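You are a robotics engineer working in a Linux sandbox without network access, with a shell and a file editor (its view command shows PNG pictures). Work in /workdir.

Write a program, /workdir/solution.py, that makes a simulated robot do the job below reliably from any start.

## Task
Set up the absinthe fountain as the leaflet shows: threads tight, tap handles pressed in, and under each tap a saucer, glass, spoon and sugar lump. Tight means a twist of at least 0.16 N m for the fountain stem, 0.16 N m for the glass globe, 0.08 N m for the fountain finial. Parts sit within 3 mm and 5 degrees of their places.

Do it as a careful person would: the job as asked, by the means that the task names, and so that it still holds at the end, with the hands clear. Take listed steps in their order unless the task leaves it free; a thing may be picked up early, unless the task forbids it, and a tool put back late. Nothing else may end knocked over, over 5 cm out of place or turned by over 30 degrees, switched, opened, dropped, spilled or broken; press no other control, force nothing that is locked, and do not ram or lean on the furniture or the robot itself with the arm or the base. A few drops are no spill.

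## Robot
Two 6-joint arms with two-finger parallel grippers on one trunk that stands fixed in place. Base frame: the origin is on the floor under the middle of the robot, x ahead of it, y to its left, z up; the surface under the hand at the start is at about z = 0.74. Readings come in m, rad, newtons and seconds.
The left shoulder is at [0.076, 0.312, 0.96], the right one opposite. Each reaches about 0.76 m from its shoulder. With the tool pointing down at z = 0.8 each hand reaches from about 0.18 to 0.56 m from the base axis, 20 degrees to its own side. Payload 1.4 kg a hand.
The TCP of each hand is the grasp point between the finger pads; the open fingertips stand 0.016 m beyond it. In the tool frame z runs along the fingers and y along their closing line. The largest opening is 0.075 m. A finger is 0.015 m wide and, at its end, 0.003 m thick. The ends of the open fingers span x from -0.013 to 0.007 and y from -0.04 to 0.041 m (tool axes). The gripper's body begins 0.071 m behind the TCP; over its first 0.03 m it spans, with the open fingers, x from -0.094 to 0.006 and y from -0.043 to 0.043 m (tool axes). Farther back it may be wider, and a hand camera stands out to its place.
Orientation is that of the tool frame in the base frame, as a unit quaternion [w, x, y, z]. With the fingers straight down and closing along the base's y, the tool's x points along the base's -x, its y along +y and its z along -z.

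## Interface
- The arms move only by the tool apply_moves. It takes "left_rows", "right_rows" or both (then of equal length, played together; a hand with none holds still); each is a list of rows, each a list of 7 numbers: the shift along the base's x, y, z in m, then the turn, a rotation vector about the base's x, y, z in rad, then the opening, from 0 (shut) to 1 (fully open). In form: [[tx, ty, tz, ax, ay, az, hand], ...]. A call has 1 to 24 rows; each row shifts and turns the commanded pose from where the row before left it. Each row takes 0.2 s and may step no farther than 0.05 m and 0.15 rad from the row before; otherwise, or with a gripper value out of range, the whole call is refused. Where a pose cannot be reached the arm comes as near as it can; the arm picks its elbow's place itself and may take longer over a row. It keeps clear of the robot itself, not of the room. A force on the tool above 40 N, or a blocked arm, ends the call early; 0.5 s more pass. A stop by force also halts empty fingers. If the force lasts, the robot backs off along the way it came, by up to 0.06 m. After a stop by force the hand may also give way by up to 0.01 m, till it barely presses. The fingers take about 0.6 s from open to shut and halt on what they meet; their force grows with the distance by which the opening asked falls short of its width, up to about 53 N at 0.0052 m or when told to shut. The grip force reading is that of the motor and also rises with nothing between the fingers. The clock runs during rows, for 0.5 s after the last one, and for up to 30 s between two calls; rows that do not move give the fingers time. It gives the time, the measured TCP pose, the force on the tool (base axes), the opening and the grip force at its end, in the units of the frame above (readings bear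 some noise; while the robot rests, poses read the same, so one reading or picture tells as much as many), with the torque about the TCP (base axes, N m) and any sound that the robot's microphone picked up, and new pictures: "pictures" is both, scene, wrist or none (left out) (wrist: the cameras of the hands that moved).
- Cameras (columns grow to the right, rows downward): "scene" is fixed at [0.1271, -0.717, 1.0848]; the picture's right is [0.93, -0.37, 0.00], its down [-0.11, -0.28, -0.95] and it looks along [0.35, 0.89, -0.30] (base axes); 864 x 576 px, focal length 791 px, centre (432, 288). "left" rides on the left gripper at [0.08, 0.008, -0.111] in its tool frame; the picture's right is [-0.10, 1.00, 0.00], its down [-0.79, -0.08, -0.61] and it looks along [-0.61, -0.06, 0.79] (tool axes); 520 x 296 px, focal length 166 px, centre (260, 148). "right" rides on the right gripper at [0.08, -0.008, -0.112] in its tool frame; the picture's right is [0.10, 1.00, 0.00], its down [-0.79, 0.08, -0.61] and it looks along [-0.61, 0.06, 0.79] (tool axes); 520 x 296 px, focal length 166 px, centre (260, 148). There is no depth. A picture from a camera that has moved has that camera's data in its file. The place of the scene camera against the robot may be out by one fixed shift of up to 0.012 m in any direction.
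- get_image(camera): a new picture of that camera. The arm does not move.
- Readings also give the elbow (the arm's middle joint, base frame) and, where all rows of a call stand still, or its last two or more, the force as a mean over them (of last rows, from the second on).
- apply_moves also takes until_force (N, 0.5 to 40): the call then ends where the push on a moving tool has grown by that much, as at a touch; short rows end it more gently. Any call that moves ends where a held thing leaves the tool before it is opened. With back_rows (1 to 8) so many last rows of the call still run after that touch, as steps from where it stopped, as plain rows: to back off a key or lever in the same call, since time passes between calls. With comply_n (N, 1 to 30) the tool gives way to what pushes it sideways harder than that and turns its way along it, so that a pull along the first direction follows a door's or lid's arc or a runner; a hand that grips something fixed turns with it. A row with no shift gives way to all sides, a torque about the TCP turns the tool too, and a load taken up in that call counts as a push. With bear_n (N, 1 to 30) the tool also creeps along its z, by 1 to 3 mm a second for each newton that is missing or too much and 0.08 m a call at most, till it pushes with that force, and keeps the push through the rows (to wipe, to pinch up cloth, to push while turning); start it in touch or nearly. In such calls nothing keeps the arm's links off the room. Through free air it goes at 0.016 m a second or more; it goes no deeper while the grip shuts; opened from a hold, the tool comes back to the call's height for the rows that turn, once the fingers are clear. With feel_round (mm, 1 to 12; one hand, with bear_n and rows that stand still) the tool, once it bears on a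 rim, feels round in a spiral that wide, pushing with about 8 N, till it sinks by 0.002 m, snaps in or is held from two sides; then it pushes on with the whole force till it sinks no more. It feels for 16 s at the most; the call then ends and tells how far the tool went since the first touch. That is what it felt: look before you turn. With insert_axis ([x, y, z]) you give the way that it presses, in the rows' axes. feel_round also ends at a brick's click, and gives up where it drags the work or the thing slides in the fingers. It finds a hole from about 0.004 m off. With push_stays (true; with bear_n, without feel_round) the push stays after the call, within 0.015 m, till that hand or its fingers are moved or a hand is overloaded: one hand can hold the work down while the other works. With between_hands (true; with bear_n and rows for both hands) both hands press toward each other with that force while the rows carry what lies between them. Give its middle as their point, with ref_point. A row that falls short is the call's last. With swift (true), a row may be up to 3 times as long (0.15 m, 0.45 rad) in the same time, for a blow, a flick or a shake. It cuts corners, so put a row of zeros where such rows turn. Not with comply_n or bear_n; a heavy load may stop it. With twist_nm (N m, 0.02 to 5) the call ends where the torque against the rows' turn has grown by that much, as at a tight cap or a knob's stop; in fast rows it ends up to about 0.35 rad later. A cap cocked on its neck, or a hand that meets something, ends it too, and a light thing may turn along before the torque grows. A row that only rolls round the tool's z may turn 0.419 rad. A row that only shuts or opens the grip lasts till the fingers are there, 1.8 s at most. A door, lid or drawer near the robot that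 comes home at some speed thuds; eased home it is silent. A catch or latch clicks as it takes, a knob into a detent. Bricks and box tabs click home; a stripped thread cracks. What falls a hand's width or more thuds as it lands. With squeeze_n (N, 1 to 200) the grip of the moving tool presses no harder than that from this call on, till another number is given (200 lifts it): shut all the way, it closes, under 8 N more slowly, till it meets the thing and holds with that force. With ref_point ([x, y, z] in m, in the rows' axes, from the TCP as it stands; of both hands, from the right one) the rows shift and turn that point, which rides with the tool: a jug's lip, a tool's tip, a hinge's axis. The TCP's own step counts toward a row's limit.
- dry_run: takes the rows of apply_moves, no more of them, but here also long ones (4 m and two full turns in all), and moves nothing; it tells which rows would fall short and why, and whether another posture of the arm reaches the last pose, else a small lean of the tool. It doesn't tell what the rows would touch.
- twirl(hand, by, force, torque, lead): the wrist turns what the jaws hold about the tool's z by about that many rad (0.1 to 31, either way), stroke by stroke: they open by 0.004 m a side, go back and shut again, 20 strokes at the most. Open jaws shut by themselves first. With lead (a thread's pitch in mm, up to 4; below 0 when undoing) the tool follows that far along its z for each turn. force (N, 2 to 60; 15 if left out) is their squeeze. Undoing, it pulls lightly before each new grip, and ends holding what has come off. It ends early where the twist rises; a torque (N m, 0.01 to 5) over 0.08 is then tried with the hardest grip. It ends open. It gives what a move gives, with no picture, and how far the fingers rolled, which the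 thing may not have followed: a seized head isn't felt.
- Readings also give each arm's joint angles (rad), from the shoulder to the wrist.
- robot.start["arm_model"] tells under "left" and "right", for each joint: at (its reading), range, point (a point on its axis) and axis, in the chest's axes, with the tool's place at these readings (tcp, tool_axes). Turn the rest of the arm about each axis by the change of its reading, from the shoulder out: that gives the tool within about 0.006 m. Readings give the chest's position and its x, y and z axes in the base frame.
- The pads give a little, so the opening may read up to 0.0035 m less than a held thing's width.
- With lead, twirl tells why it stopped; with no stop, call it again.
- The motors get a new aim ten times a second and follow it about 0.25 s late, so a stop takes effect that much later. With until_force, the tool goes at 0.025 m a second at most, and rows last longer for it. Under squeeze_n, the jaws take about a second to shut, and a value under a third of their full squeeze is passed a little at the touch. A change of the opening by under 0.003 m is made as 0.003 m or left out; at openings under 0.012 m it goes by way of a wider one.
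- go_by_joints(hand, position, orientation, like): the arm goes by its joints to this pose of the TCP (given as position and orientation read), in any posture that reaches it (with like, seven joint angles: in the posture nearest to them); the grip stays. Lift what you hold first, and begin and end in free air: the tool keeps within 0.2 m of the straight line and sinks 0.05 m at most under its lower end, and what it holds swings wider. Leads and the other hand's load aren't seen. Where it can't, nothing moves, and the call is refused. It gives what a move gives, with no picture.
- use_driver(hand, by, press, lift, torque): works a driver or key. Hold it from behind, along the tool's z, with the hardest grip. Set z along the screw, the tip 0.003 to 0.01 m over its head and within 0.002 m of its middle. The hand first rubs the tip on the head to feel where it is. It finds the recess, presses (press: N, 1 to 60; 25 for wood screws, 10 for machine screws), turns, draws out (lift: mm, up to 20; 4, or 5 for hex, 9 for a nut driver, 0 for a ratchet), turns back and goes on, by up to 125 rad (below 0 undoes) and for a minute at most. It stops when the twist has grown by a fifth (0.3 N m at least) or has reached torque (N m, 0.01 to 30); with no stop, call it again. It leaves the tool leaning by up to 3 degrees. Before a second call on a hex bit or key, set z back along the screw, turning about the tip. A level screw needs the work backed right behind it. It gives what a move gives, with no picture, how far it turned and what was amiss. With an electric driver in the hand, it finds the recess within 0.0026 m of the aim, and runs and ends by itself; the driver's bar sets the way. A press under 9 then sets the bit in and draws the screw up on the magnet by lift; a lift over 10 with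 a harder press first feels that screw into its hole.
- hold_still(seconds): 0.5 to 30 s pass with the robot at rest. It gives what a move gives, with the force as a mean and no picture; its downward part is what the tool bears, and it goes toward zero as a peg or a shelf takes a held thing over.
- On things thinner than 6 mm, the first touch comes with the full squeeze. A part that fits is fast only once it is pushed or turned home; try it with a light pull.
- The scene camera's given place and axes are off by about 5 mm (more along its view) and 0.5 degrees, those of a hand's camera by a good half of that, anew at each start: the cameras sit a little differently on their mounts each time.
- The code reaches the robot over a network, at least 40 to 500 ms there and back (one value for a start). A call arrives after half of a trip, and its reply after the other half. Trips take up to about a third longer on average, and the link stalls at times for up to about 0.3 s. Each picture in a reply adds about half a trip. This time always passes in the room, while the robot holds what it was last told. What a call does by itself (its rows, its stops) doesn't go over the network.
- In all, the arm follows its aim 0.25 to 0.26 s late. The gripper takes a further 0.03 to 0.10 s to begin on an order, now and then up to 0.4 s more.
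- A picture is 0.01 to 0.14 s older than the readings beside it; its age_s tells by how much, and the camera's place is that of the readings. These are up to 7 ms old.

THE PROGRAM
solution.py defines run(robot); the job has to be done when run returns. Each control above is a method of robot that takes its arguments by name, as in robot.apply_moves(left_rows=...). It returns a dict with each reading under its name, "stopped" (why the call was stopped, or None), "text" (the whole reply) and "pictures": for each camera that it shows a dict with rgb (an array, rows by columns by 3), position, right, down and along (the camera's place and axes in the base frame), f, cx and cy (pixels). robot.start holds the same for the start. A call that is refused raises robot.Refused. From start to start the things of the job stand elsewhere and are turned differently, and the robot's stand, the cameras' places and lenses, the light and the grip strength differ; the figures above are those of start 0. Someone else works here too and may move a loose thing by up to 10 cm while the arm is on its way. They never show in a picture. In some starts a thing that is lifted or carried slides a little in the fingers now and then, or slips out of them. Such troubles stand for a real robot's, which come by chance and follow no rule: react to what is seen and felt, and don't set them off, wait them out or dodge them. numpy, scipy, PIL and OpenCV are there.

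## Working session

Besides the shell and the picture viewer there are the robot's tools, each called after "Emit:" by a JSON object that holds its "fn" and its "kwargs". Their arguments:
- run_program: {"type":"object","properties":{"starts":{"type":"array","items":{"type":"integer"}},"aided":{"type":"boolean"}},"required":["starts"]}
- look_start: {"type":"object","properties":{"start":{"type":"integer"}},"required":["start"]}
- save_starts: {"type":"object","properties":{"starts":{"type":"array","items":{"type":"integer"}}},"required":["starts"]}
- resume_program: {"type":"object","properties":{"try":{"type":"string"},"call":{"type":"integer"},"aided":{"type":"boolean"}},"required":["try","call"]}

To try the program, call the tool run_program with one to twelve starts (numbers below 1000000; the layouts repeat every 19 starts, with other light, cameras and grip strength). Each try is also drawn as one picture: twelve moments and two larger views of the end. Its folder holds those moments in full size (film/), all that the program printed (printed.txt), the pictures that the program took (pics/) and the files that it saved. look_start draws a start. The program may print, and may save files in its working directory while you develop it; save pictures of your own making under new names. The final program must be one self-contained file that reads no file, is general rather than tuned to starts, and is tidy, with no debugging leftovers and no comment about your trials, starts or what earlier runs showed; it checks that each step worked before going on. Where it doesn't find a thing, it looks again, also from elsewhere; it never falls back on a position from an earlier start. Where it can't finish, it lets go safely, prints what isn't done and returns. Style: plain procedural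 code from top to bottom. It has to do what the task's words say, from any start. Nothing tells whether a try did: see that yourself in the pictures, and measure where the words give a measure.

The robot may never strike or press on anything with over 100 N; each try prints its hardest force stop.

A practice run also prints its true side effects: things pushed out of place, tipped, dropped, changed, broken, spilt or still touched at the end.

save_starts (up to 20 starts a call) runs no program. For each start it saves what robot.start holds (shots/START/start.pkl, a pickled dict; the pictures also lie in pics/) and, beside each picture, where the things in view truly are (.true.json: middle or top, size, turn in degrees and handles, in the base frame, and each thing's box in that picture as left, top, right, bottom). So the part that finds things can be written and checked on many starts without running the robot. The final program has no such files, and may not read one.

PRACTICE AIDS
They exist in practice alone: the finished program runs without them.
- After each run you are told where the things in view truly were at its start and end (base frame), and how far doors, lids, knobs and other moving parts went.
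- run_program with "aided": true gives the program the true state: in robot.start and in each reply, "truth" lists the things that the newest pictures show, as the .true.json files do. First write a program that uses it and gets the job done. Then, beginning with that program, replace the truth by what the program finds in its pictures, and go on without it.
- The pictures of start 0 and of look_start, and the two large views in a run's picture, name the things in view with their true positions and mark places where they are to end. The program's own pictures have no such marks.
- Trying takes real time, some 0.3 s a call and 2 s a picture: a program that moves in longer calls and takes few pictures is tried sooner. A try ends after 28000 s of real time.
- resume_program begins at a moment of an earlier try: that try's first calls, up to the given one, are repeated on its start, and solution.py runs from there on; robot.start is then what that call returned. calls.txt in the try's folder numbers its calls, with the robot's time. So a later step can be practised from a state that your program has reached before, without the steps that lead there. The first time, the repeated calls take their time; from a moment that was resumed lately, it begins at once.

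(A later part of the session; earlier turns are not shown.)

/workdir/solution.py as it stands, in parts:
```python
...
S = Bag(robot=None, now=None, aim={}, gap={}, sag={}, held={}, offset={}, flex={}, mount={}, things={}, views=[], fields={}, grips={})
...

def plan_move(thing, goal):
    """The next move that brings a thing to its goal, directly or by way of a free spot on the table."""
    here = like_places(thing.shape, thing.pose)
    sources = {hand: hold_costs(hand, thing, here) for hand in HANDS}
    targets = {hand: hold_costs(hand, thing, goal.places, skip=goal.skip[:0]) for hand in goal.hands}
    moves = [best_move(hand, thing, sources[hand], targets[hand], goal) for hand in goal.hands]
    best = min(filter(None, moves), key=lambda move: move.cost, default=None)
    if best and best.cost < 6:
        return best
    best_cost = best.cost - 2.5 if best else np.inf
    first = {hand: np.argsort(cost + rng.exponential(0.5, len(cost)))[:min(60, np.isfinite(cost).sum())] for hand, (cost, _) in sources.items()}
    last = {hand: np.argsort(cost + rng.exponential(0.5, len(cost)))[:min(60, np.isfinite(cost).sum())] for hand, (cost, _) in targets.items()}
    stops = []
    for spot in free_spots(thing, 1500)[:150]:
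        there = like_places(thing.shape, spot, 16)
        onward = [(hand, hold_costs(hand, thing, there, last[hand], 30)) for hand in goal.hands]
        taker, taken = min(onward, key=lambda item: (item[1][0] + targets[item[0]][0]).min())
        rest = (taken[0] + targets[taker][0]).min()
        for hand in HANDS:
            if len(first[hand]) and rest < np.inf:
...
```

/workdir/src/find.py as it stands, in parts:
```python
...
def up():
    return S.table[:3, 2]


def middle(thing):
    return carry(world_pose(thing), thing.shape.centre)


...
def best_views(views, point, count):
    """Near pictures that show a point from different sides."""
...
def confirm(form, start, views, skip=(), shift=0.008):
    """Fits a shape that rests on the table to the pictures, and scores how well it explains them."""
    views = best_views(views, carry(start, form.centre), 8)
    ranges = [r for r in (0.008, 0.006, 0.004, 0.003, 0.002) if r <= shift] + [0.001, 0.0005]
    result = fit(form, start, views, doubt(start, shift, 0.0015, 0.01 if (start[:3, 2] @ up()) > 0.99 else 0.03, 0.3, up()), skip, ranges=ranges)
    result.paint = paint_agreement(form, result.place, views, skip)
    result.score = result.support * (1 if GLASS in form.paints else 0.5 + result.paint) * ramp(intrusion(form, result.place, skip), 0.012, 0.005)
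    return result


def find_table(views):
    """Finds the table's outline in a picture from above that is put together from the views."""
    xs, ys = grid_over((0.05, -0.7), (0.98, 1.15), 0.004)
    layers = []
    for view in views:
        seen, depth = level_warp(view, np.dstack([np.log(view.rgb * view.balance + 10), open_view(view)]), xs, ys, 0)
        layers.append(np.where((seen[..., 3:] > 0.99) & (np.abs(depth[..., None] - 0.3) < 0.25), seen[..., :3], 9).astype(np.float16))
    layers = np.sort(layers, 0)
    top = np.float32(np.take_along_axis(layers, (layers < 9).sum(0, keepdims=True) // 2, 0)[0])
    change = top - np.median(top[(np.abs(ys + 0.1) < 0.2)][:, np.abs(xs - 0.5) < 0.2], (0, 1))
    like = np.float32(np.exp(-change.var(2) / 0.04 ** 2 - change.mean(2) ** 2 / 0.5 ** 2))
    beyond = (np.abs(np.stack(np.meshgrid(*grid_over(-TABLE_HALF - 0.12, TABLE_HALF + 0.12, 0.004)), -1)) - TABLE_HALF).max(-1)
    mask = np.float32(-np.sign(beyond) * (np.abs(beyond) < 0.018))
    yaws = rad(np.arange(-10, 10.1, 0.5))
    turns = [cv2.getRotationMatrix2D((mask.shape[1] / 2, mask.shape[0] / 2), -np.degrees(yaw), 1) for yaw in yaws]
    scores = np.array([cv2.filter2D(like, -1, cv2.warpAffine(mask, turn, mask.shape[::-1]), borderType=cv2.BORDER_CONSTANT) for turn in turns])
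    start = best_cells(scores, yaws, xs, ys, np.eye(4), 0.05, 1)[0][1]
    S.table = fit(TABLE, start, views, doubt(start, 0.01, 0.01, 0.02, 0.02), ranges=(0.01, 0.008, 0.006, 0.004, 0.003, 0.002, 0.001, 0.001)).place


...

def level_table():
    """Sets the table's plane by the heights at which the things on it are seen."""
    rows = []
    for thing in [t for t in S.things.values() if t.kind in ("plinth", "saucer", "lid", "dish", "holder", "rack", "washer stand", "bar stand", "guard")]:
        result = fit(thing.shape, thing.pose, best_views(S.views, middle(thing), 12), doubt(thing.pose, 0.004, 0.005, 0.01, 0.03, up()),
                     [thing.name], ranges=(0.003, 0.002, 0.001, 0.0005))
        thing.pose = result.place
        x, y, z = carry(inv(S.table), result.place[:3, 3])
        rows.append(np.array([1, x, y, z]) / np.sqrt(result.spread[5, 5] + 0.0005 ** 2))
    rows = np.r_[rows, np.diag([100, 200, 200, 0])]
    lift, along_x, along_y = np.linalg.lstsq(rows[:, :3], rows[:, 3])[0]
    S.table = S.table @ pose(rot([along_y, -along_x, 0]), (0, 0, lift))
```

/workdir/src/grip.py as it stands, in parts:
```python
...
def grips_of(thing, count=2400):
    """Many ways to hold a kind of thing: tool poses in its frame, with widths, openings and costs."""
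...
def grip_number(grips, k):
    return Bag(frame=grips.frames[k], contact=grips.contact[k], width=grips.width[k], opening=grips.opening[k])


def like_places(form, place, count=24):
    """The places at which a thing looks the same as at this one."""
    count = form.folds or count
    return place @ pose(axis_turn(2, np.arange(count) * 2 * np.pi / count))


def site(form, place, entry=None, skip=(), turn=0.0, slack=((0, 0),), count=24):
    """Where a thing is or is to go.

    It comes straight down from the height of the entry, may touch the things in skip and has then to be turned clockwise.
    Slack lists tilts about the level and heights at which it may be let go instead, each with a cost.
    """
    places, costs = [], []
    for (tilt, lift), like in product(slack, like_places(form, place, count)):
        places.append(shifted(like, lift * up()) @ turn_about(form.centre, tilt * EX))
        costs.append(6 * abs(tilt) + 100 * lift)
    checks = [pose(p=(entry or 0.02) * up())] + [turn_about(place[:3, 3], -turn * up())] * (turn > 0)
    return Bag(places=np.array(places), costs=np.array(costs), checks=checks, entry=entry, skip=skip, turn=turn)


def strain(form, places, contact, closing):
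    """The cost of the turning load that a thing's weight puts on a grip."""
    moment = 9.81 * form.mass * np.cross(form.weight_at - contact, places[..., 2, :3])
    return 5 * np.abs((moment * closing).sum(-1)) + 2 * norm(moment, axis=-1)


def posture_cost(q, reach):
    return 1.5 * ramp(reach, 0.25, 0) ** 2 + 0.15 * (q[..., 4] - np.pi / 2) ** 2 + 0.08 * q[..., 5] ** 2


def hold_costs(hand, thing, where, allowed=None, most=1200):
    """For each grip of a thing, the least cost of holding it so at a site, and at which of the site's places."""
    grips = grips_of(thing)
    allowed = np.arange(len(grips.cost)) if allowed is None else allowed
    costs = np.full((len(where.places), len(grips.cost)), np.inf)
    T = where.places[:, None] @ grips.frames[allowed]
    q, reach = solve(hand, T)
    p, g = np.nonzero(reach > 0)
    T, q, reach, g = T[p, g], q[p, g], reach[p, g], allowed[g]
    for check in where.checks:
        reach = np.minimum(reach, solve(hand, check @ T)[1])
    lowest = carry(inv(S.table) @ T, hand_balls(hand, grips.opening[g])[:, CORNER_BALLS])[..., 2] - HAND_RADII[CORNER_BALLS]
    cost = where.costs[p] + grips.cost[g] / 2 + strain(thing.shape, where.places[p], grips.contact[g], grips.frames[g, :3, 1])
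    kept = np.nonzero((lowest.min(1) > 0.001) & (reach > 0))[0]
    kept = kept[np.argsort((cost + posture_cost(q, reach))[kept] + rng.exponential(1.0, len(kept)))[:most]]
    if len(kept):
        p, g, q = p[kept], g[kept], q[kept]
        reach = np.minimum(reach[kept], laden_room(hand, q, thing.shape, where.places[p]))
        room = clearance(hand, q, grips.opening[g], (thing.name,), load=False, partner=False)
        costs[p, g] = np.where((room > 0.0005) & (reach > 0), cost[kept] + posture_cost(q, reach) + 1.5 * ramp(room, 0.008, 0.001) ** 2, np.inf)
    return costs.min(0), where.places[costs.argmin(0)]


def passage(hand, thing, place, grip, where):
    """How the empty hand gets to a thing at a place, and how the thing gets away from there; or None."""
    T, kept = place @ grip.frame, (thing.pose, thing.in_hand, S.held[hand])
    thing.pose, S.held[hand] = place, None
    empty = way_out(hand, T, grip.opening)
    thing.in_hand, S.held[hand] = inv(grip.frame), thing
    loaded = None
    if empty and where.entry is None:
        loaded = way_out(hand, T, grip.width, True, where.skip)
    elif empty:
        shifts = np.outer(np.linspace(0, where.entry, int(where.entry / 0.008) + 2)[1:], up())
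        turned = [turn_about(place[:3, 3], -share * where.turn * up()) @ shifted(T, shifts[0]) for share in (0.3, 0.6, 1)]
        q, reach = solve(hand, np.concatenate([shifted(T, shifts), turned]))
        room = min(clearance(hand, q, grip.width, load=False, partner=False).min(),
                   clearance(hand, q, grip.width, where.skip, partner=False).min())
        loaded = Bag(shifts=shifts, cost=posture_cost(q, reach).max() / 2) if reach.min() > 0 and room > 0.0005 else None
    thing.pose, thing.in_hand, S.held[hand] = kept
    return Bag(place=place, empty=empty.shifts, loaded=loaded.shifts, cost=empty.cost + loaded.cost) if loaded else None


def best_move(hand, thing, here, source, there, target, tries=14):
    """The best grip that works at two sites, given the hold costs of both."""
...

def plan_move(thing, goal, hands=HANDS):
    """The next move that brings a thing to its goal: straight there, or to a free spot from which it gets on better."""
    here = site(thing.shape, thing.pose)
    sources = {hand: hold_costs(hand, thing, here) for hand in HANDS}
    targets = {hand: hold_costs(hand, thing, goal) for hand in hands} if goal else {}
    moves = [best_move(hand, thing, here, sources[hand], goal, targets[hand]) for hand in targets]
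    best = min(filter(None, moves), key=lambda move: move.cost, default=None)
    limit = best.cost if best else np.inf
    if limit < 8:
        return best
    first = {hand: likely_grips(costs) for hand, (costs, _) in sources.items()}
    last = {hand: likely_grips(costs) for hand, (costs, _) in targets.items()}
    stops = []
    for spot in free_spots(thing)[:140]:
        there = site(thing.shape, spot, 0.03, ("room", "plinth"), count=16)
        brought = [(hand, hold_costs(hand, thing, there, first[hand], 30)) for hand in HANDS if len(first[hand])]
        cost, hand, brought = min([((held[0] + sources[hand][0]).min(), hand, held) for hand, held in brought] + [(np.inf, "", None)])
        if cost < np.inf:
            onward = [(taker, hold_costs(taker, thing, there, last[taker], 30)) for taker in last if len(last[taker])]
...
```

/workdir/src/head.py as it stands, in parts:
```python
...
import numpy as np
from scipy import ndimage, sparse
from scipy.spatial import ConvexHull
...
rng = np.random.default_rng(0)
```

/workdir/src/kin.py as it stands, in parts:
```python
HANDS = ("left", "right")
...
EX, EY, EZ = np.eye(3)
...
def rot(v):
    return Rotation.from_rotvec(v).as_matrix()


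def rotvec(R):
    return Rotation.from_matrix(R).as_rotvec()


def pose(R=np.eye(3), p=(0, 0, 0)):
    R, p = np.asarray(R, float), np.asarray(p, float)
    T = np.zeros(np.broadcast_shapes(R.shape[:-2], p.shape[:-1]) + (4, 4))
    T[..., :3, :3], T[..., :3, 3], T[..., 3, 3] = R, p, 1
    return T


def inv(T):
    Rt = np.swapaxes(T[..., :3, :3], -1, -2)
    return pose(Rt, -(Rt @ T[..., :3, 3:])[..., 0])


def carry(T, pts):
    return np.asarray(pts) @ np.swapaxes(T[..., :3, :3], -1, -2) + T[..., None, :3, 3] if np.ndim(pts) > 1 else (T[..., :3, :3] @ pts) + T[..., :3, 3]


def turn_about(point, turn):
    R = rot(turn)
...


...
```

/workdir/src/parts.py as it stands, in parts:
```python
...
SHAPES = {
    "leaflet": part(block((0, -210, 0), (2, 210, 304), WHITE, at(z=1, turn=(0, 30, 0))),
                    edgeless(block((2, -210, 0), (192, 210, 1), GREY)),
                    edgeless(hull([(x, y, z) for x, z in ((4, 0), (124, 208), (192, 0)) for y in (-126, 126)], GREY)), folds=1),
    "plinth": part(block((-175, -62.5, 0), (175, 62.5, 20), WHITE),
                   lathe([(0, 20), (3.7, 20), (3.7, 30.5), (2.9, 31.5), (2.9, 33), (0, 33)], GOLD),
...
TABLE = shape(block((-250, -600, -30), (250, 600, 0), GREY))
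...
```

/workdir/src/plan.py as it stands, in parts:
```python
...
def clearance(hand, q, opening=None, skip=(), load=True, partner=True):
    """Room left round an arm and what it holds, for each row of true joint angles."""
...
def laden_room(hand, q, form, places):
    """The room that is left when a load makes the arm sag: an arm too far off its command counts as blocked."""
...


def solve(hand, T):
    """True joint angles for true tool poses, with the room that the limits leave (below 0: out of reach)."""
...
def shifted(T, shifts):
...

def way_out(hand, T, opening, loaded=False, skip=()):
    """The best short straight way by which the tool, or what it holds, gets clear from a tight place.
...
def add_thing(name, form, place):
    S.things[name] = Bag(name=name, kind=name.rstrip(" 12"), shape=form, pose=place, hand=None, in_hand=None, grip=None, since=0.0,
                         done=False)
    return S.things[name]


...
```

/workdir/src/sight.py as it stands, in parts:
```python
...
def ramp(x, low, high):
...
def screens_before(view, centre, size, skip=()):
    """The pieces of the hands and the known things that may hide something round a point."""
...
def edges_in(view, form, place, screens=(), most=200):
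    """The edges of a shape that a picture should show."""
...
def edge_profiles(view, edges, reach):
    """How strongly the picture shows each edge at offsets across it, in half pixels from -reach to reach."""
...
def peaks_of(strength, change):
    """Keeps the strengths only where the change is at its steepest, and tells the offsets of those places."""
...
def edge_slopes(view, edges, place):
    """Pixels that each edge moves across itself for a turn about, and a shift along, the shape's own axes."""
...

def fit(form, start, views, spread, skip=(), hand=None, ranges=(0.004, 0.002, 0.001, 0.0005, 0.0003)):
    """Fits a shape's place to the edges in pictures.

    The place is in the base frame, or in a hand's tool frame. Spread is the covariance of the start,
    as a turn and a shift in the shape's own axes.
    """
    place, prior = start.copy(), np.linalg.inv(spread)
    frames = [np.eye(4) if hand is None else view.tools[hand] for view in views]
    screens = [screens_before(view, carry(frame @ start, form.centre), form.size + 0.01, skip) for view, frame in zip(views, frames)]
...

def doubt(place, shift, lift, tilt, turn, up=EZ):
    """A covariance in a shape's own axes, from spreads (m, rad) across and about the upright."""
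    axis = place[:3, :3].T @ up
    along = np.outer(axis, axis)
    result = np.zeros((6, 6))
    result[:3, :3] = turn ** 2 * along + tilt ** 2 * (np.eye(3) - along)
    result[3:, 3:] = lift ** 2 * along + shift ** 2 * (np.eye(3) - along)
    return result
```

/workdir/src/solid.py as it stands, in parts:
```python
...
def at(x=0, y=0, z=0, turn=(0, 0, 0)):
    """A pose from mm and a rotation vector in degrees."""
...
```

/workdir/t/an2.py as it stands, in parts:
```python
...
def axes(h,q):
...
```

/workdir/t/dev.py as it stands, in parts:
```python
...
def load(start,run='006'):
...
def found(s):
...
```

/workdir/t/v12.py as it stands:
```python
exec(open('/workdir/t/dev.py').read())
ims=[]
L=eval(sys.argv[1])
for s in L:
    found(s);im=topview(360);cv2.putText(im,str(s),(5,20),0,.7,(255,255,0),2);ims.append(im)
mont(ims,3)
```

View /workdir/start0/pics/000_scene.png

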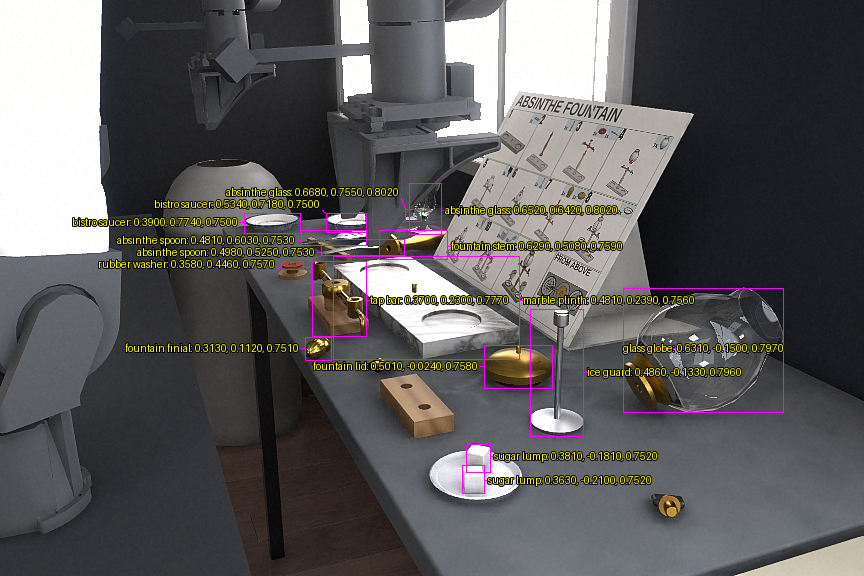

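```bash
cd /workdir; python3 t/v12.py "[0,1,2,3,5,9]"; python3 - <<'E'
import pickle
C=pickle.load(open('/workdir/runs/022_start1/calls.pkl','rb'))
for c in C[-3:]:
    print(c[1],{k:v for k,v in c[2].items() if 'rows' not in k});print(c[3]['text'][:900]);print(list(c[3].keys()))
E
```

```text
apply_moves {'pictures': 'none'}
clock: 83.7
left_position: [0.262, 0.4782, 1.0301]
left_orientation: [0.119, -0.288, 0.949, 0.04]
left_force: [0.2, 0.1, -0.1]
left_moment: [-0.04, -0.04, -0.03]
left_finger_gap: 0.075
left_grip_force: 0.1
left_joint angles: [-0.717, -0.058, 0.0, 1.669, 1.281, 1.548, -0.124]
left_elbow: [0.0639, 0.3029, 1.2239]
right_position: [0.7048, -0.2247, 1.0399]
right_orientation: [0.7, -0.012, 0.714, 0.014]
right_force: [0.0, 0.4, -3.8]
right_moment: [-0.01, -0.05, -0.02]
right_finger_gap: 0.0667
right_grip_force: 30.5
right_joint angles: [0.143, 0.62, 0.0, 1.539, -0.567, 1.677, 0.005]
right_elbow: [0.2322, -0.2751, 1.1748]
right joints allow a turn about the tool's z of: [1.92, -1.92]
chest position: [0.0001, -0.0, 0.9601]
chest axes: [[1.0, 0.0, -0.0001], [0.0, 1.0, 0.0], [0.0001, 0.0, 1.0]]
stops so far: 14
stopped in row 9 (right hand): the arm was blocked; the commanded pose is now the measu
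['stopped', 'text', 'clock', 'left_position', 'left_orientation', 'left_force', 'left_moment', 'left_finger_gap', 'left_grip_force', 'left_joint angles', 'left_elbow', 'right_position', 'right_orientation', 'right_force', 'right_moment', 'right_finger_gap', 'right_grip_force', 'right_joint angles', 'right_elbow', "right joints allow a turn about the tool's z of", 'chest position', 'chest axes', 'stops so far', 'stopped in row 9 (right hand)']
apply_moves {'pictures': 'none'}
clock: 85.6
left_position: [0.262, 0.4782, 1.0301]
left_orientation: [0.119, -0.288, 0.949, 0.04]
left_force: [-0.1, -0.8, -0.3]
left_mean force: [0.04, -0.12, -0.11]
left_moment: [-0.01, -0.01, 0.0]
left_finger_gap: 0.075
left_grip_force: 0.0
left_joint angles: [-0.717, -0.058, 0.0, 1.669, 1.281, 1.548, -0.124]
left_elbow: [0.0639, 0.3029, 1.2239]
right_position: [0.6975, -0.2258, 0.9943]
right_orientation: [0.65, -0.018, 0.76, 0.008]
right_force: [0.3, -0.7, -3.0]
right_mean force: [0.48, 0.16, -3.61]
right_moment: [-0.02, -0.05, 0.02]
right_finger_gap: 0.0667
right_grip_force: 30.7
right_joint angles: [0.143, 0.646, 0.0, 1.555, -0.473, 1.677, 0.005]
right_elbow: [0.2369, -0.274, 1.171]
right joints allow a turn about the tool's z of: [1.92, -1.92]
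chest position: [-0.0, -0.0, 0.9601]
chest axes: [[1.0, 0.0, -0.0001], [0.0, 1.0, 0.0], [0.0001, 0.0, 1.0]]
stops so far: 15
stopped in row
['stopped', 'text', 'clock', 'left_position', 'left_orientation', 'left_force', 'left_mean force', 'left_moment', 'left_finger_gap', 'left_grip_force', 'left_joint angles', 'left_elbow', 'right_position', 'right_orientation', 'right_force', 'right_mean force', 'right_moment', 'right_finger_gap', 'right_grip_force', 'right_joint angles', 'right_elbow', "right joints allow a turn about the tool's z of", 'chest position', 'chest axes', 'stops so far', 'stopped in row 4 (right hand)']
apply_moves {'pictures': 'none'}
clock: 87.0
left_position: [0.262, 0.4782, 1.0301]
left_orientation: [0.119, -0.288, 0.949, 0.04]
left_force: [0.5, 0.0, -0.1]
left_mean force: [-0.22, 0.07, -0.12]
left_moment: [0.04, 0.04, 0.0]
left_finger_gap: 0.075
left_grip_force: 0.2
left_joint angles: [-0.717, -0.058, 0.0, 1.669, 1.281, 1.548, -0.124]
left_elbow: [0.0639, 0.3029, 1.2239]
right_position: [0.6975, -0.2258, 0.9943]
right_orientation: [0.65, -0.018, 0.759, 0.008]
right_force: [1.9, -0.6, -2.1]
right_mean force: [0.45, 0.25, -3.51]
right_moment: [0.0, -0.05, -0.02]
right_finger_gap: 0.0667
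right_grip_force: 30.0
right_joint angles: [0.143, 0.646, 0.0, 1.555, -0.473, 1.677, 0.005]
right_elbow: [0.2369, -0.274, 1.171]
right joints allow a turn about the tool's z of: [1.92, -1.92]
chest position: [0.0001, -0.0, 0.9601]
chest axes: [[1.0, 0.0, -0.0001], [0.0, 1.0, 0.0], [0.0001, 0.0, 1.0]]
stops so far: 15
['stopped', 'text', 'clock', 'left_position', 'left_orientation', 'left_force', 'left_mean force', 'left_moment', 'left_finger_gap', 'left_grip_force', 'left_joint angles', 'left_elbow', 'right_position', 'right_orientation', 'right_force', 'right_mean force', 'right_moment', 'right_finger_gap', 'right_grip_force', 'right_joint angles', 'right_elbow', "right joints allow a turn about the tool's z of", 'chest position', 'chest axes', 'stops so far']
```

View /workdir/t/a.png

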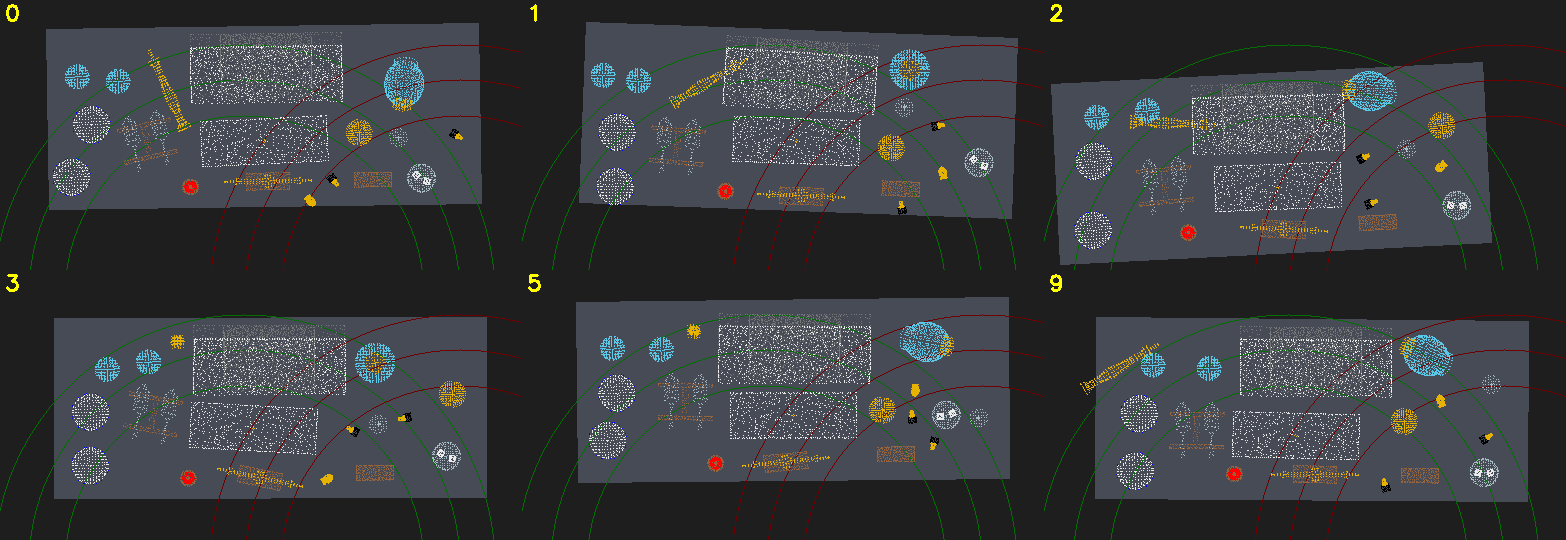

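```bash
cd /workdir; python3 - <<'E'
import re
s=open('src/sight.py').read()
a=s.index('def fit(');b=s.index('def doubt(')
s=s[:a]+'''def guess(form, place, spread, skip=(), hand=None):
    """A shape's supposed place, in the base frame or a hand's tool frame; spread is its covariance in the shape's own axes."""
    return Bag(form=form, start=place, place=place, prior=np.linalg.inv(spread), skip=skip, hand=hand)


def edge_misses(view, form, place, screens, width):
    """How far each edge lies from the likeliest edge of the picture near it, with its weight, and how well the picture bears it out."""
    edges = edges_in(view, form, place, screens)
    if len(edges.points) < 8:
        return None
    scale = view.f / np.median(edges.depth)
    sigma = np.hypot(width * scale, 0.7)
    strength, offsets = peaks_of(*edge_profiles(view, edges, int(min(2.2 * sigma + 2, 24))))
    weights = strength * np.exp(-0.5 * (offsets / sigma) ** 2)
    best = np.arange(len(weights)), weights.argmax(1)
    weight = weights[best] ** 2 / (weights.sum(1) + 0.05) / (0.3 + 0.15 * sigma + 0.0002 * scale) ** 2 / max(3, len(weights) / 25)
    support = (strength * np.exp(-0.5 * (offsets / np.hypot(0.8, 0.0005 * scale)) ** 2)).max(1).mean()
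    return Bag(slopes=np.c_[edge_slopes(view, edges, place), edges.across], miss=offsets[best], weight=weight, support=support, scale=scale)


def fit(guesses, views, ranges=(0.004, 0.002, 0.001, 0.0005, 0.0003)):
    """Fits the places of shapes to the edges in pictures, allowing each picture a small shift of its own."""
    size, holders = 6 * len(guesses), [item.hand for item in guesses]
    for item in guesses:
        item.frames = [np.eye(4) if item.hand is None else view.tools[item.hand] for view in views]
        item.screens = [screens_before(view, carry(frame @ item.start, item.form.centre), item.form.size + 0.01, item.skip)
                        for view, frame in zip(views, item.frames)]
    for width in ranges:
        H, g = linalg.block_diag(*[item.prior for item in guesses]), []
        for item in guesses:
            moved = inv(item.start) @ item.place
            g = np.r_[g, -item.prior @ np.r_[rotvec(moved[:3, :3]), moved[:3, 3]]]
            item.each, item.counts = np.zeros((2, len(views)))
        for v, view in enumerate(views):
            A, b, shaky = np.zeros((size + 2, size + 2)), np.zeros(size + 2), 0.15
            for k, item in enumerate(guesses):
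                seen = edge_misses(view, item.form, item.frames[v] @ item.place, item.screens[v], width)
                if seen:
                    own = np.r_[6 * k:6 * k + 6, size, size + 1]
                    A[np.ix_(own, own)] += seen.slopes.T @ (seen.slopes * seen.weight[:, None])
                    b[own] += seen.slopes.T @ (seen.weight * seen.miss)
                    item.each[v], item.counts[v] = seen.support, len(seen.miss)
                    shaky = shaky if view.hand in holders else np.hypot(0.3, 0.0005 * len(guesses) * seen.scale)
            share = A[:size, size:] @ np.linalg.inv(A[size:, size:] + np.eye(2) / shaky ** 2)
            H, g = H + A[:size, :size] - share @ A[size:, :size], g + b[:size] - share @ b[size:]
        for item, step in zip(guesses, np.linalg.solve(H, g).reshape(-1, 6)):
            item.place = item.place @ pose(rot(step[:3]), step[3:])
    for k, item in enumerate(guesses):
        weights = np.sqrt(np.minimum(item.counts, 100))
        item.spread, item.support = np.linalg.inv(H)[6 * k:6 * k + 6, 6 * k:6 * k + 6], float(item.each @ weights / (weights.sum() + 1e-9))
    return guesses[0]


'''+s[b:]
open('src/sight.py','w').write(s)
s=open('src/head.py').read().replace('import ndimage, sparse','import linalg, ndimage, sparse');open('src/head.py','w').write(s)
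s=open('src/find.py').read()
s=s.replace('''result = fit(form, start, views, doubt(start, shift, 0.0015, 0.01 if (start[:3, 2] @ up()) > 0.99 else 0.03, 0.3, up()), skip, ranges=ranges)''',
'''result = fit([guess(form, start, doubt(start, shift, 0.0015, 0.01 if start[:3, 2] @ up() > 0.99 else 0.03, 0.3, up()), skip)], views, ranges)''')
s=s.replace('''fit(TABLE, start, views, doubt(start, 0.01, 0.01, 0.02, 0.02), ranges=(0.01,''','''fit([guess(TABLE, start, doubt(start, 0.01, 0.01, 0.02, 0.02))], views, (0.01,''')
s=s.replace('''        result = fit(thing.shape, thing.pose, best_views(S.views, middle(thing), 12), doubt(thing.pose, 0.004, 0.005, 0.01, 0.03, up()),
                     [thing.name], ranges=(0.003, 0.002, 0.001, 0.0005))''','''        result = fit([guess(thing.shape, thing.pose, doubt(thing.pose, 0.004, 0.005, 0.01, 0.03, up()), [thing.name])],
                     best_views(views, middle(thing), 12), (0.003, 0.002, 0.001, 0.0005))''').replace('def level_table():','def level_table(views):')
open('src/find.py','w').write(s)
s=open('t/f2.py').read().replace('level_table()','level_table(V)');open('t/f2.py','w').write(s)

s=open('src/grip.py').read()
a=s.index('def site(');b=s.index('def strain(')
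s=s[:a]+'''def site(form, place, entry=None, skip=(), turn=0.0, slack=((0, 0),), count=24):
    """Where a thing is or is to go.

    It comes straight down from the height of the entry, may touch the things in skip and has then to be turned clockwise.
    Slack lists the tilts and heights at which it may be let go.
    """
    choices = [(shifted(like, lift * up()) @ turn_about(form.centre, tilt * EX), lift, 6 * abs(tilt) + 100 * lift)
               for (tilt, lift), like in product(slack, like_places(form, place, count))]
    places, lifts, costs = map(np.array, zip(*choices))
    checks = [pose(p=np.outer((entry or 0.02) - lifts, up()))]
    checks += [np.broadcast_to(turn_about(place[:3, 3], -turn * up()), places.shape)] * (turn > 0)
    return Bag(origin=place[:3, 3], places=places, costs=costs, checks=checks, entry=entry, skip=skip, turn=turn)


'''+s[b:]
s=s.replace('''def hold_costs(hand, thing, where, allowed=None, most=1200):
    """For each grip of a thing, the least cost of holding it so at a site, and at which of the site's places."""
    grips = grips_of(thing)
''','''def hold_table(hand, thing, where, grips, allowed=None, most=1200):
    """The cost of holding a thing at each of a site's places with each of the grips."""
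''').replace("solve(hand, check @ T)[1])","solve(hand, check[p] @ T)[1])").replace('''    return costs.min(0), where.places[costs.argmin(0)]
''','''    return costs


def hold_costs(hand, thing, where, allowed=None, most=1200):
    """For each grip of a thing, the least cost of holding it so at a site, and at which of the site's places."""
    costs = hold_table(hand, thing, where, grips_of(thing), allowed, most)
    return costs.min(0), where.places[costs.argmin(0)]
''')
s=s.replace('''        shifts = np.outer(np.linspace(0, where.entry, int(where.entry / 0.008) + 2)[1:], up())
''','''        rise = where.entry - (place[:3, 3] - where.origin) @ up()
        shifts = np.outer(np.linspace(0, rise, int(rise / 0.008) + 2)[1:], up())
''')
s=s.replace('''    if limit < 8:
        return best
''','''    if limit < 8 or not any(np.isfinite(costs).any() for costs, _ in sources.values()):
        return best
''')
s+='''

def landing(thing, where):
    """How a held thing gets to a site with the grip as it is, or None."""
    grip = thing.grip
    grip.frame = inv(thing.in_hand)
    single = Bag(frames=grip.frame[None], contact=grip.contact[None], opening=np.array([grip.opening]), cost=np.zeros(1))
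    costs, best = hold_table(thing.hand, thing, where, single)[:, 0], None
    for k in np.argsort(costs)[:8]:
        way = costs[k] < (best.cost - 0.3 if best else np.inf) and passage(thing.hand, thing, where.places[k], grip, where)
        if way and (not best or way.cost + costs[k] < best.cost):
            best, way.cost = way, way.cost + costs[k]
    return best
'''
open('src/grip.py','w').write(s)
E
cat > src/seats.py <<'E'
def fitting(mouth, stop=0, slack=((0, 0),), thread=0.0, feels=True, hands=HANDS):
    """How a part meets its seat, in mm over it: where it first engages and how far it goes down freely.

    Slack lists tilts (rad) and further heights at which it may be let go, thread is the twist (N m) that it needs,
    and a part that feels has to find a hole or a pin.
    """
    return Bag(mouth=mouth / 1000, stop=stop / 1000, slack=[(tilt, lift / 1000) for tilt, lift in slack], thread=thread, feels=feels, hands=hands)


FITTINGS = {
    "stem": fitting(13, 5, thread=0.16, hands=["left"]),
    "bar": fitting(30),
    "washer": fitting(11.6, slack=((0, 0), (0, 3))),
    "globe": fitting(8.6, 4, thread=0.16, hands=["left"]),
    "handle": fitting(13.7, 4),
    "guard": fitting(121.4, slack=((0, 1), (0, 4), (0, 7), (0, 10), (0, 13))),
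    "finial": fitting(8.6, 3, thread=0.08),
    "crowned lid": fitting(7.6),
    "saucer": fitting(3, slack=((0, 0), (0, 2)), feels=False),
    "glass": fitting(14, feels=False),
    "spoon": fitting(0, feels=False),
    "sugar": fitting(0, slack=((0, 0), (0.2, 1), (-0.2, 1)), feels=False),
}


def family(thing):
    """A thing and all that it is mounted on."""
    return [thing] + family(thing.parent) if thing else []


def seat_site(thing, parent, seat):
    how = FITTINGS[thing.kind]
    skip = tuple(t.name for t in family(parent) + [t for t in S.things.values() if t.parent is parent and t.kind in ("washer", "guard")])
    return site(thing.shape, shifted(parent.pose @ seat, how.stop * up()), how.mouth - how.stop + 0.012, skip, 1.0 * (how.thread > 0), how.slack)
E
sed -i 's/^                         done=False)/                         parent=None, lost=False)/' src/plan.py
echo "head kin solid parts arm calib sight plan find grip survey seats" > src/ORDER
cat > t/g1.py <<'E'
exec(open('/workdir/t/dev.py').read())
STEPS=[('stem','plinth',at(z=20)),('bar','stem',at(z=210)),('washer','bar',at(z=18.4)),('globe','bar',at(z=21.4)),('handle 1','bar',at(86,0,8.7)),('handle 2','bar',at(-86,0,8.7)),
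('guard','globe',at(z=18.6)),('finial','lid',at(z=28)),('lid','globe',at(z=132.4)),('saucer 1','plinth',at(117.5,0,17)),('saucer 2','plinth',at(-117.5,0,17)),('glass 1','saucer 1',at(z=4.3)),('glass 2','saucer 2',at(z=4.3)),
('spoon 1','glass 1',at(z=124.5,turn=(0,0,90))),('spoon 2','glass 2',at(z=124.5,turn=(0,0,90))),('sugar 1','spoon 1',at(z=2)),('sugar 2','spoon 2',at(z=2))]
def desc(m,w):
    T=w.place@m.grip.frame;return '%.0f'%np.degrees(np.arcsin(-T[2,2]))
def prep(s):
    found(s);pl=S.things['plinth']
    if pl.pose[1,0]>0: pl.pose=pl.pose@at(turn=(0,0,180))
if __name__=='__main__':
  for s in eval(sys.argv[1]):
    prep(s)
    for n,p,seat in STEPS:
        t=S.things[n];par=S.things[p];t0=time.time()
        if n=='lid': del S.things['finial'];t.kind='crowned lid';t.shape=SHAPES[t.kind]
        if len(sys.argv)<3 or n.rstrip(' 12') in sys.argv[2:]:
            goal=seat_site(t,par,seat);out=[];worst=0
            for k in range(4):
                m=plan_move(t,goal,FITTINGS[t.kind].hands)
                if not m: out.append('NONE');worst=99;break
                out.append('%s c%.1f z%.0f p%s/%s'%(m.hand[0],m.cost,m.grip.contact[2]*1000,desc(m,m.start),desc(m,m.end)));t.pose=m.end.place;worst=max(worst,m.cost)
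                if m.site is goal: out[-1]+=' +%.0f'%(1000*(t.pose[2,3]-goal.origin[2]));break
                out[-1]+=' @%.2f,%.2f%s'%(*middle(t)[:2],'u' if t.pose[2,2]>.9 else 'l')
            if worst>float(os.environ.get('W',0)) or len(out)>2: print('%2d %-9s %4.1fs %s'%(s,n,time.time()-t0,' => '.join(out)));sys.stdout.flush()
        t.pose=par.pose@seat;t.parent=par
E
time python3 t/g1.py "[0]"
```

```text
 0 stem       2.4s l c5.7 z42 p67/43 @0.47,-0.24l => r c1.5 z100 p74/13 @0.59,-0.02u => l c0.6 z204 p39/39 +0
 0 bar        0.5s l c0.8 z11 p64/63 +0
 0 washer     0.7s l c0.9 z2 p57/57 +0
 0 globe      3.1s r c3.8 z1 p49/53 @0.62,-0.17l => NONE
 0 handle 1   0.2s r c3.4 z26 p86/-19 +0
 0 handle 2   0.3s r c4.2 z26 p84/84 @0.39,0.05l => l c3.3 z26 p84/-9 +0
 0 guard      9.7s r c1.0 z108 p31/31 @0.49,0.13u => r c1.2 z107 p24/23 @0.49,0.13u => r c1.1 z108 p1/1 @0.49,0.13u => r c1.1 z108 p31/31 @0.49,0.13u
 0 finial     2.7s l c1.5 z18 p55/37 @0.36,-0.28u => r c0.5 z19 p51/51 +0
 0 lid        0.5s l c0.4 z47 p35/35 +0
 0 saucer 1   0.5s l c3.3 z16 p35/35 +2
 0 saucer 2   0.4s l c3.2 z16 p35/35 +2
 0 glass 1    0.4s l c4.4 z119 p4/5 +0
 0 glass 2    0.3s l c1.7 z89 p18/19 +0
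 0 spoon 1    0.2s l c1.1 z1 p52/52 +0
 0 spoon 2    0.1s l c1.1 z1 p52/52 +0
 0 sugar 1    0.5s r c3.9 z11 p41/40 +0
 0 sugar 2    7.4s r c1.6 z11 p85/85 @0.48,-0.04u => r c1.7 z11 p85/85 @0.50,-0.07u => r c1.7 z11 p85/85 @0.43,-0.05u => l c5.3 z12 p57/56 +1
real	0m31.114s
user	0m30.298s
sys	0m0.688s
```

```bash
cd /workdir; cat > t/g2.py <<'E'
exec(open('/workdir/t/g1.py').read().split("if __name__")[0])
s=int(sys.argv[1]);prep(s)
for n,p,seat in STEPS:
    t=S.things[n];par=S.things[p]
    if n=='lid': del S.things['finial'];t.kind='crowned lid';t.shape=SHAPES[t.kind]
    if n==sys.argv[2]:
        gr=grips_of(t);print(len(gr.cost),'grips')
        for w,where in (('source',site(t.shape,t.pose)),('goal',seat_site(t,par,seat))):
          if len(sys.argv)>4 and w!=sys.argv[4]: continue
          for h in HANDS:
            c,p=hold_costs(h,t,where);I=np.argsort(c)[:min(np.isfinite(c).sum(),int(sys.argv[3]) if len(sys.argv)>3 else 6)];print(w,h,np.isfinite(c).sum())
            for k in I:
                T=p[k]@gr.frames[k];ps=passage(h,t,p[k],grip_number(gr,k),where);t0=t.pose;t.pose=p[k];e=way_out(h,T,gr.opening[k]);t.pose=t0;q,r=solve(h,T)
                print('   c%.1f'%c[k],(gr.contact[k]*1000).round(),'pitch %.0f az %.0f'%(np.degrees(np.arcsin(-T[2,2])),np.degrees(np.arctan2(T[1,2],T[0,2]))),'depth %.0f'%(1000*carry(inv(gr.frames[k]),gr.contact[k])[2]),'reach %.2f'%r,'room %.1f'%(1000*clearance(h,q,gr.opening[k],(n,),partner=False)[0]),'empty',e and round(e.cost,1),'all',ps and round(ps.cost,1),'lift %.0f'%(1000*(p[k][2,3]-where.origin[2])))
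        break
    t.pose=par.pose@seat;t.parent=par
E
python3 t/g2.py 0 globe 5; python3 t/g2.py 0 guard 6 goal
```

```text
770 grips
source left 19
   c2.1 [0. 0. 3.] pitch 39 az -43 depth 12 reach 0.54 room 5.9 empty 0.7 all 0.9 lift 0
   c2.1 [0. 0. 2.] pitch 41 az -46 depth 13 reach 0.41 room 5.9 empty 0.5 all 0.7 lift 0
   c2.2 [0. 0. 2.] pitch 38 az -42 depth 12 reach 0.57 room 4.9 empty 0.5 all 0.8 lift 0
   c2.4 [0. 0. 2.] pitch 44 az -49 depth 12 reach 0.18 room 4.8 empty 0.3 all 0.4 lift 0
   c2.4 [0. 0. 1.] pitch 44 az -26 depth 8 reach 0.17 room 3.1 empty None all None lift 0
source right 55
   c1.6 [  0.   0. 138.] pitch 1 az 54 depth 8 reach 0.49 room 13.1 empty 0.6 all 0.7 lift 0
   c1.7 [  0.   0. 137.] pitch 3 az 58 depth 10 reach 0.37 room 18.2 empty 0.5 all 0.7 lift 0
   c1.7 [0. 0. 2.] pitch 47 az -27 depth 10 reach 0.89 room 5.9 empty 0.4 all 0.6 lift 0
   c1.8 [0. 0. 2.] pitch 49 az 17 depth 12 reach 1.00 room 7.1 empty 0.2 all 0.4 lift 0
   c1.9 [  0.   0. 137.] pitch 4 az 59 depth 12 reach 0.31 room 19.5 empty 0.4 all 0.5 lift 0
goal left 172
   c0.3 [  0.   0. 136.] pitch -10 az 3 depth 5 reach 0.60 room 30.0 empty 0.3 all 0.4 lift 0
   c0.3 [  0.   0. 137.] pitch -6 az 3 depth 5 reach 0.66 room 30.0 empty 0.3 all 0.4 lift 0
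   c0.3 [  0.   0. 137.] pitch -8 az 3 depth 5 reach 0.62 room 30.0 empty 0.3 all 0.4 lift 0
   c0.3 [  0.   0. 136.] pitch -11 az 3 depth 5 reach 0.58 room 30.0 empty 0.3 all 0.4 lift 0
   c0.3 [  0.   0. 136.] pitch 4 az 3 depth 8 reach 0.82 room 30.0 empty 0.3 all 0.4 lift 0
goal right 62
   c0.3 [  0.   0. 136.] pitch -10 az 78 depth 5 reach 0.64 room 8.4 empty 0.3 all 0.3 lift 0
   c0.4 [  0.   0. 137.] pitch -6 az 78 depth 5 reach 0.57 room 19.4 empty 0.3 all 0.3 lift 0
   c0.4 [  0.   0. 137.] pitch -9 az 78 depth 5 reach 0.62 room 12.4 empty 0.3 all 0.3 lift 0
   c0.4 [  0.   0. 135.] pitch -8 az 78 depth 8 reach 0.63 room 15.9 empty 0.3 all 0.3 lift 0
   c0.4 [  0.   0. 137.] pitch -1 az 78 depth 8 reach 0.45 room 30.0 empty 0.3 all 0.3 lift 0
1620 grips
goal left 0
goal right 0
```

```bash
cd /workdir; cat > t/g3.py <<'E'
exec(open('/workdir/t/g1.py').read().split("if __name__")[0])
s=int(sys.argv[1]);prep(s)
for n,p,seat in STEPS:
    t=S.things[n];par=S.things[p]
    if n=='guard': break
    t.pose=par.pose@seat;t.parent=par
w=seat_site(t,par,seat);gr=grips_of(t)
for h in HANDS:
  for lift in range(5):
    P=w.places[24*lift:24*lift+24];T=P[:,None]@gr.frames;q,r=solve(h,T);r2=solve(h,w.checks[0][24*lift]@T)[1];p,g=np.nonzero((r>0)&(r2>0)&(gr.contact[:,2]>.1))
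    room=clearance(h,q[p,g],gr.opening[g],('guard',),load=False,partner=False);k=room.argmax();pitch=np.degrees(np.arcsin(-T[p,g,2,2]))
    print(h,lift,len(p),(room>.0005).sum(),'best room %.1f pitch %.0f max pitch %.0f'%(room[k]*1000,pitch[k],pitch.max()),gr.contact[g[k]]*1000,carry(inv(gr.frames[g[k]]),gr.contact[g[k]])*1000,gr.opening[g[k]])
E
python3 t/g3.py 0; python3 - <<'E'
import cv2
im=cv2.imread('/workdir/start0/pics/000_scene.png');cv2.imwrite('/workdir/t/a.png',cv2.resize(im[280:440,510:800],None,fx=4,fy=4,interpolation=cv2.INTER_CUBIC))
E
```

```text
left 0 1713 0 best room -1.7 pitch 33 max pitch 35 [  0.      0.    108.738] [ 1.  0. 13.] 0.021200000005052427
left 1 1721 1 best room 0.9 pitch 33 max pitch 35 [  0.      0.    108.738] [ 1.  0. 13.] 0.021200000005052427
left 2 1733 1 best room 3.9 pitch 33 max pitch 35 [  0.      0.    108.738] [ 1.  0. 13.] 0.021200000005052427
left 3 1743 83 best room 5.9 pitch 33 max pitch 35 [  0.      0.    108.738] [ 1.  0. 13.] 0.021200000005052427
left 4 1759 241 best room 8.2 pitch 33 max pitch 35 [  0.      0.    108.738] [ 1.  0. 13.] 0.021200000005052427
right 0 752 0 best room -4.8 pitch -11 max pitch -8 [  0.      0.    106.987] [ 1.  0. 12.] 0.025200000005052424
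right 1 752 0 best room -4.7 pitch -15 max pitch -8 [  0.      0.    109.657] [-1.75  0.   13.  ] 0.021200000005052427
right 2 752 0 best room -4.0 pitch -9 max pitch -8 [  0.     0.   108.93] [-3.  0.  8.] 0.021200000005052427
right 3 752 0 best room -3.5 pitch -9 max pitch -8 [  0.     0.   108.93] [-3.  0.  8.] 0.021200000005052427
right 4 752 0 best room -3.0 pitch -9 max pitch -8 [  0.     0.   108.93] [-3.  0.  8.] 0.021200000005052427
```

View /workdir/t/a.png

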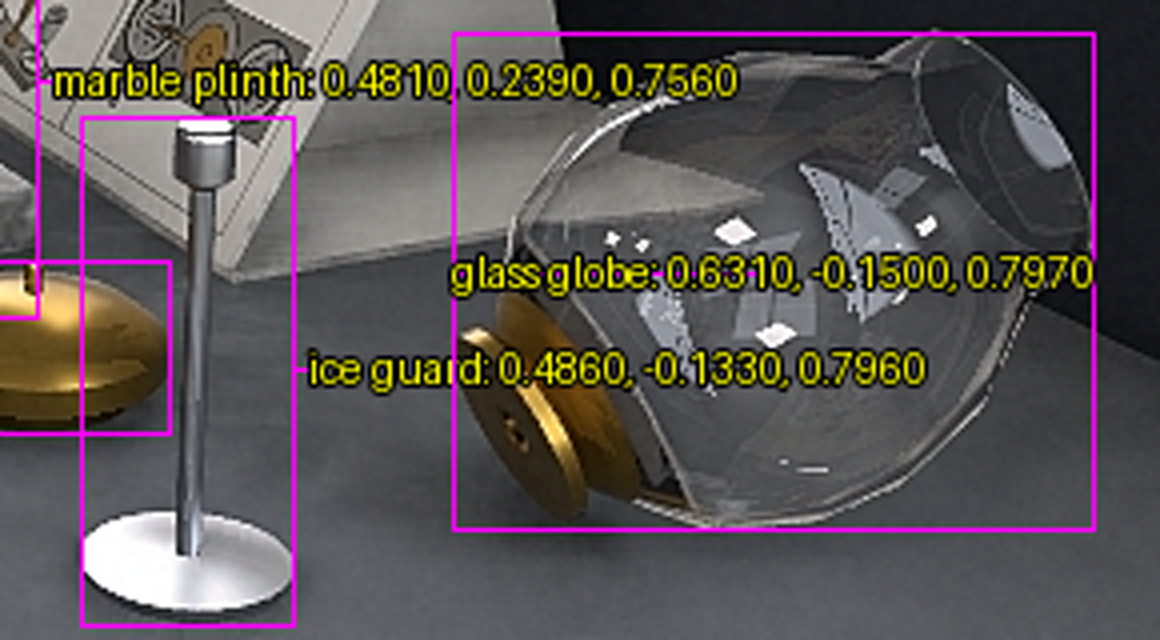

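```bash
cd /workdir; python3 - <<'E'
s=open('src/grip.py').read()
a=s.index("    kept = kept[np.argsort((cost + posture_cost");b=s.index("    return costs\n")
s=s[:a]+'''    kept = kept[np.argsort((cost + posture_cost(q, reach))[kept] + rng.exponential(1.0, len(kept)))[:3 * most]]
    for some in np.split(kept, range(most // 2, len(kept), most // 2)):
        if len(some) and np.isfinite(costs).sum() < most / 4:
            spare = np.minimum(reach[some], laden_room(hand, q[some], thing.shape, where.places[p[some]]))
            room = clearance(hand, q[some], grips.opening[g[some]], (thing.name,), load=False, partner=False)
            total = cost[some] + posture_cost(q[some], spare) + 1.5 * ramp(room, 0.008, 0.001) ** 2
            costs[p[some], g[some]] = np.where((room > 0.0005) & (spare > 0), total, np.inf)
'''+s[b:]
a=s.index("def plan_move(");b=s.index("    first = {hand: likely_grips")
s=s[:a]+'''def plan_move(thing, goal):
    """The next move that brings a thing to its goal: straight there, or to a free spot from which it gets on better."""
    here = site(thing.shape, thing.pose, count=36)
    targets = {hand: hold_costs(hand, thing, goal) for hand in HANDS} if goal else {}
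    moves = [best_move(hand, thing, here, hold_costs(hand, thing, here, np.nonzero(np.isfinite(target[0]))[0]), goal, target)
             for hand, target in targets.items()]
    best = min(filter(None, moves), key=lambda move: move.cost, default=None)
    limit = best.cost if best else np.inf
    if limit < 8:
        return best
    sources = {hand: hold_costs(hand, thing, here) for hand in HANDS}
'''+s[b:]
open('src/grip.py','w').write(s)
s=open('src/seats.py').read()
s=s.replace(', hands=HANDS','').replace(', hands=hands','').replace(', hands=["left"]','').replace('((0, 1), (0, 4), (0, 7), (0, 10), (0, 13))','((0, 7), (0, 10), (0, 13))')
open('src/seats.py','w').write(s)
s=open('t/g1.py').read().replace(',FITTINGS[t.kind].hands','');open('t/g1.py','w').write(s)
E
(python3 t/g1.py "range(0,19,2)" > t/g_a.txt 2>&1 &) ; (python3 t/g1.py "range(1,19,2)" > t/g_b.txt 2>&1 &) ; sleep 100; cat t/g_a.txt | head -17
```

```text
 0 stem       3.8s l c1.3 z96 p51/50 @0.65,0.56l => l c1.1 z96 p50/50 @0.66,0.57l => l c1.8 z90 p52/52 @0.63,0.49l => l c5.1 z44 p51/46 @0.70,0.62l
 0 bar        0.7s l c0.7 z11 p56/56 +0
 0 washer     1.2s l c1.1 z2 p59/58 +3
 0 globe      0.3s r c4.1 z135 p37/-12 +0
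 0 handle 1   0.4s r c3.5 z24 p89/-16 +0
 0 handle 2   0.5s r c4.3 z24 p88/88 @0.36,0.08l => l c4.5 z26 p85/-9 +0
 0 guard      1.3s l c3.1 z109 p32/32 +13
 0 finial     0.8s l c3.4 z18 p51/40 +0
 0 lid        0.4s l c0.5 z45 p41/41 +0
 0 saucer 1   0.7s l c3.3 z15 p35/35 +2
 0 saucer 2   0.5s l c3.1 z16 p36/35 +2
 0 glass 1    0.5s l c3.4 z121 p5/6 +0
 0 glass 2    0.4s l c1.8 z92 p18/18 +0
 0 spoon 1    0.3s l c1.2 z1 p45/45 +0
 0 spoon 2    0.1s l c1.2 z1 p45/45 +0
 0 sugar 1    1.1s r c3.3 z12 p37/36 +0
 0 sugar 2    9.0s r c1.8 z11 p74/74 @0.50,0.00u => l c8.6 z10 p73/70 +1
```

```bash
cd /workdir; sleep 200; cat t/g_a.txt t/g_b.txt | awk '{c=0; for(i=1;i<=NF;i++) if($i ~ /^c[0-9]/){v=substr($i,2)+0; if(v>c)c=v}; if(c>5.5 || $0 ~ /NONE/ || gsub(/=>/,"=>")>1) print}' | cut -c1-190; wc -l t/g_?.txt
```

```text
 0 stem       3.8s l c1.3 z96 p51/50 @0.65,0.56l => l c1.1 z96 p50/50 @0.66,0.57l => l c1.8 z90 p52/52 @0.63,0.49l => l c5.1 z44 p51/46 @0.70,0.62l
 0 sugar 2    9.0s r c1.8 z11 p74/74 @0.50,0.00u => l c8.6 z10 p73/70 +1
 2 stem       1.3s l c6.6 z43 p41/68 @0.34,-0.02l => r c1.8 z100 p71/12 +0
 4 stem       1.6s NONE
 6 handle 2   0.1s NONE
10 stem       6.6s NONE
14 stem       5.7s NONE
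16 finial     0.7s NONE
16 sugar 2    5.4s l c2.7 z11 p64/65 @0.39,0.29u => l c2.9 z11 p64/64 @0.39,0.47u => l c3.8 z12 p67/65 +1
18 handle 2   0.1s NONE
 1 stem       5.2s l c3.0 z98 p40/45 @0.51,-0.22l => r c1.5 z95 p62/22 @0.35,0.03u => l c0.7 z160 p21/21 +0
 1 handle 2   1.3s r c4.3 z24 p81/79 @0.41,0.00l => l c4.2 z25 p87/87 @0.42,0.43l => l c3.2 z24 p84/-7 +0
 1 sugar 2    6.8s l c3.1 z12 p40/40 @0.39,0.29u => l c2.8 z12 p41/40 @0.37,0.34u => l c4.2 z12 p65/62 +1
 5 handle 2   1.1s r c4.9 z28 p86/84 @0.37,0.08l => l c4.1 z24 p81/79 @0.35,0.64l => l c3.4 z24 p84/-7 +0
 9 stem       0.4s NONE
11 stem       2.0s l c3.5 z86 p53/59 @0.62,0.61l => l c2.1 z96 p50/50 @0.46,-0.23l => r c1.7 z93 p63/24 +0
11 sugar 2    6.4s r c2.7 z12 p64/65 @0.38,0.18u => l c3.6 z10 p46/46 @0.35,0.52u => l c3.8 z11 p71/69 +1
13 stem       6.2s l c1.0 z96 p51/51 @0.38,-0.14l => r c1.2 z96 p72/15 @0.37,-0.17u => l c0.6 z204 p39/39 +0
13 handle 2   5.5s r c4.3 z25 p87/90 @0.28,0.09l => l c3.8 z24 p79/79 @0.28,0.07l => l c4.0 z24 p79/81 @0.26,0.14l => l c4.0 z24 p81/80 @0.25,0.18l
  170 t/g_a.txt
  153 t/g_b.txt
  323 total
```

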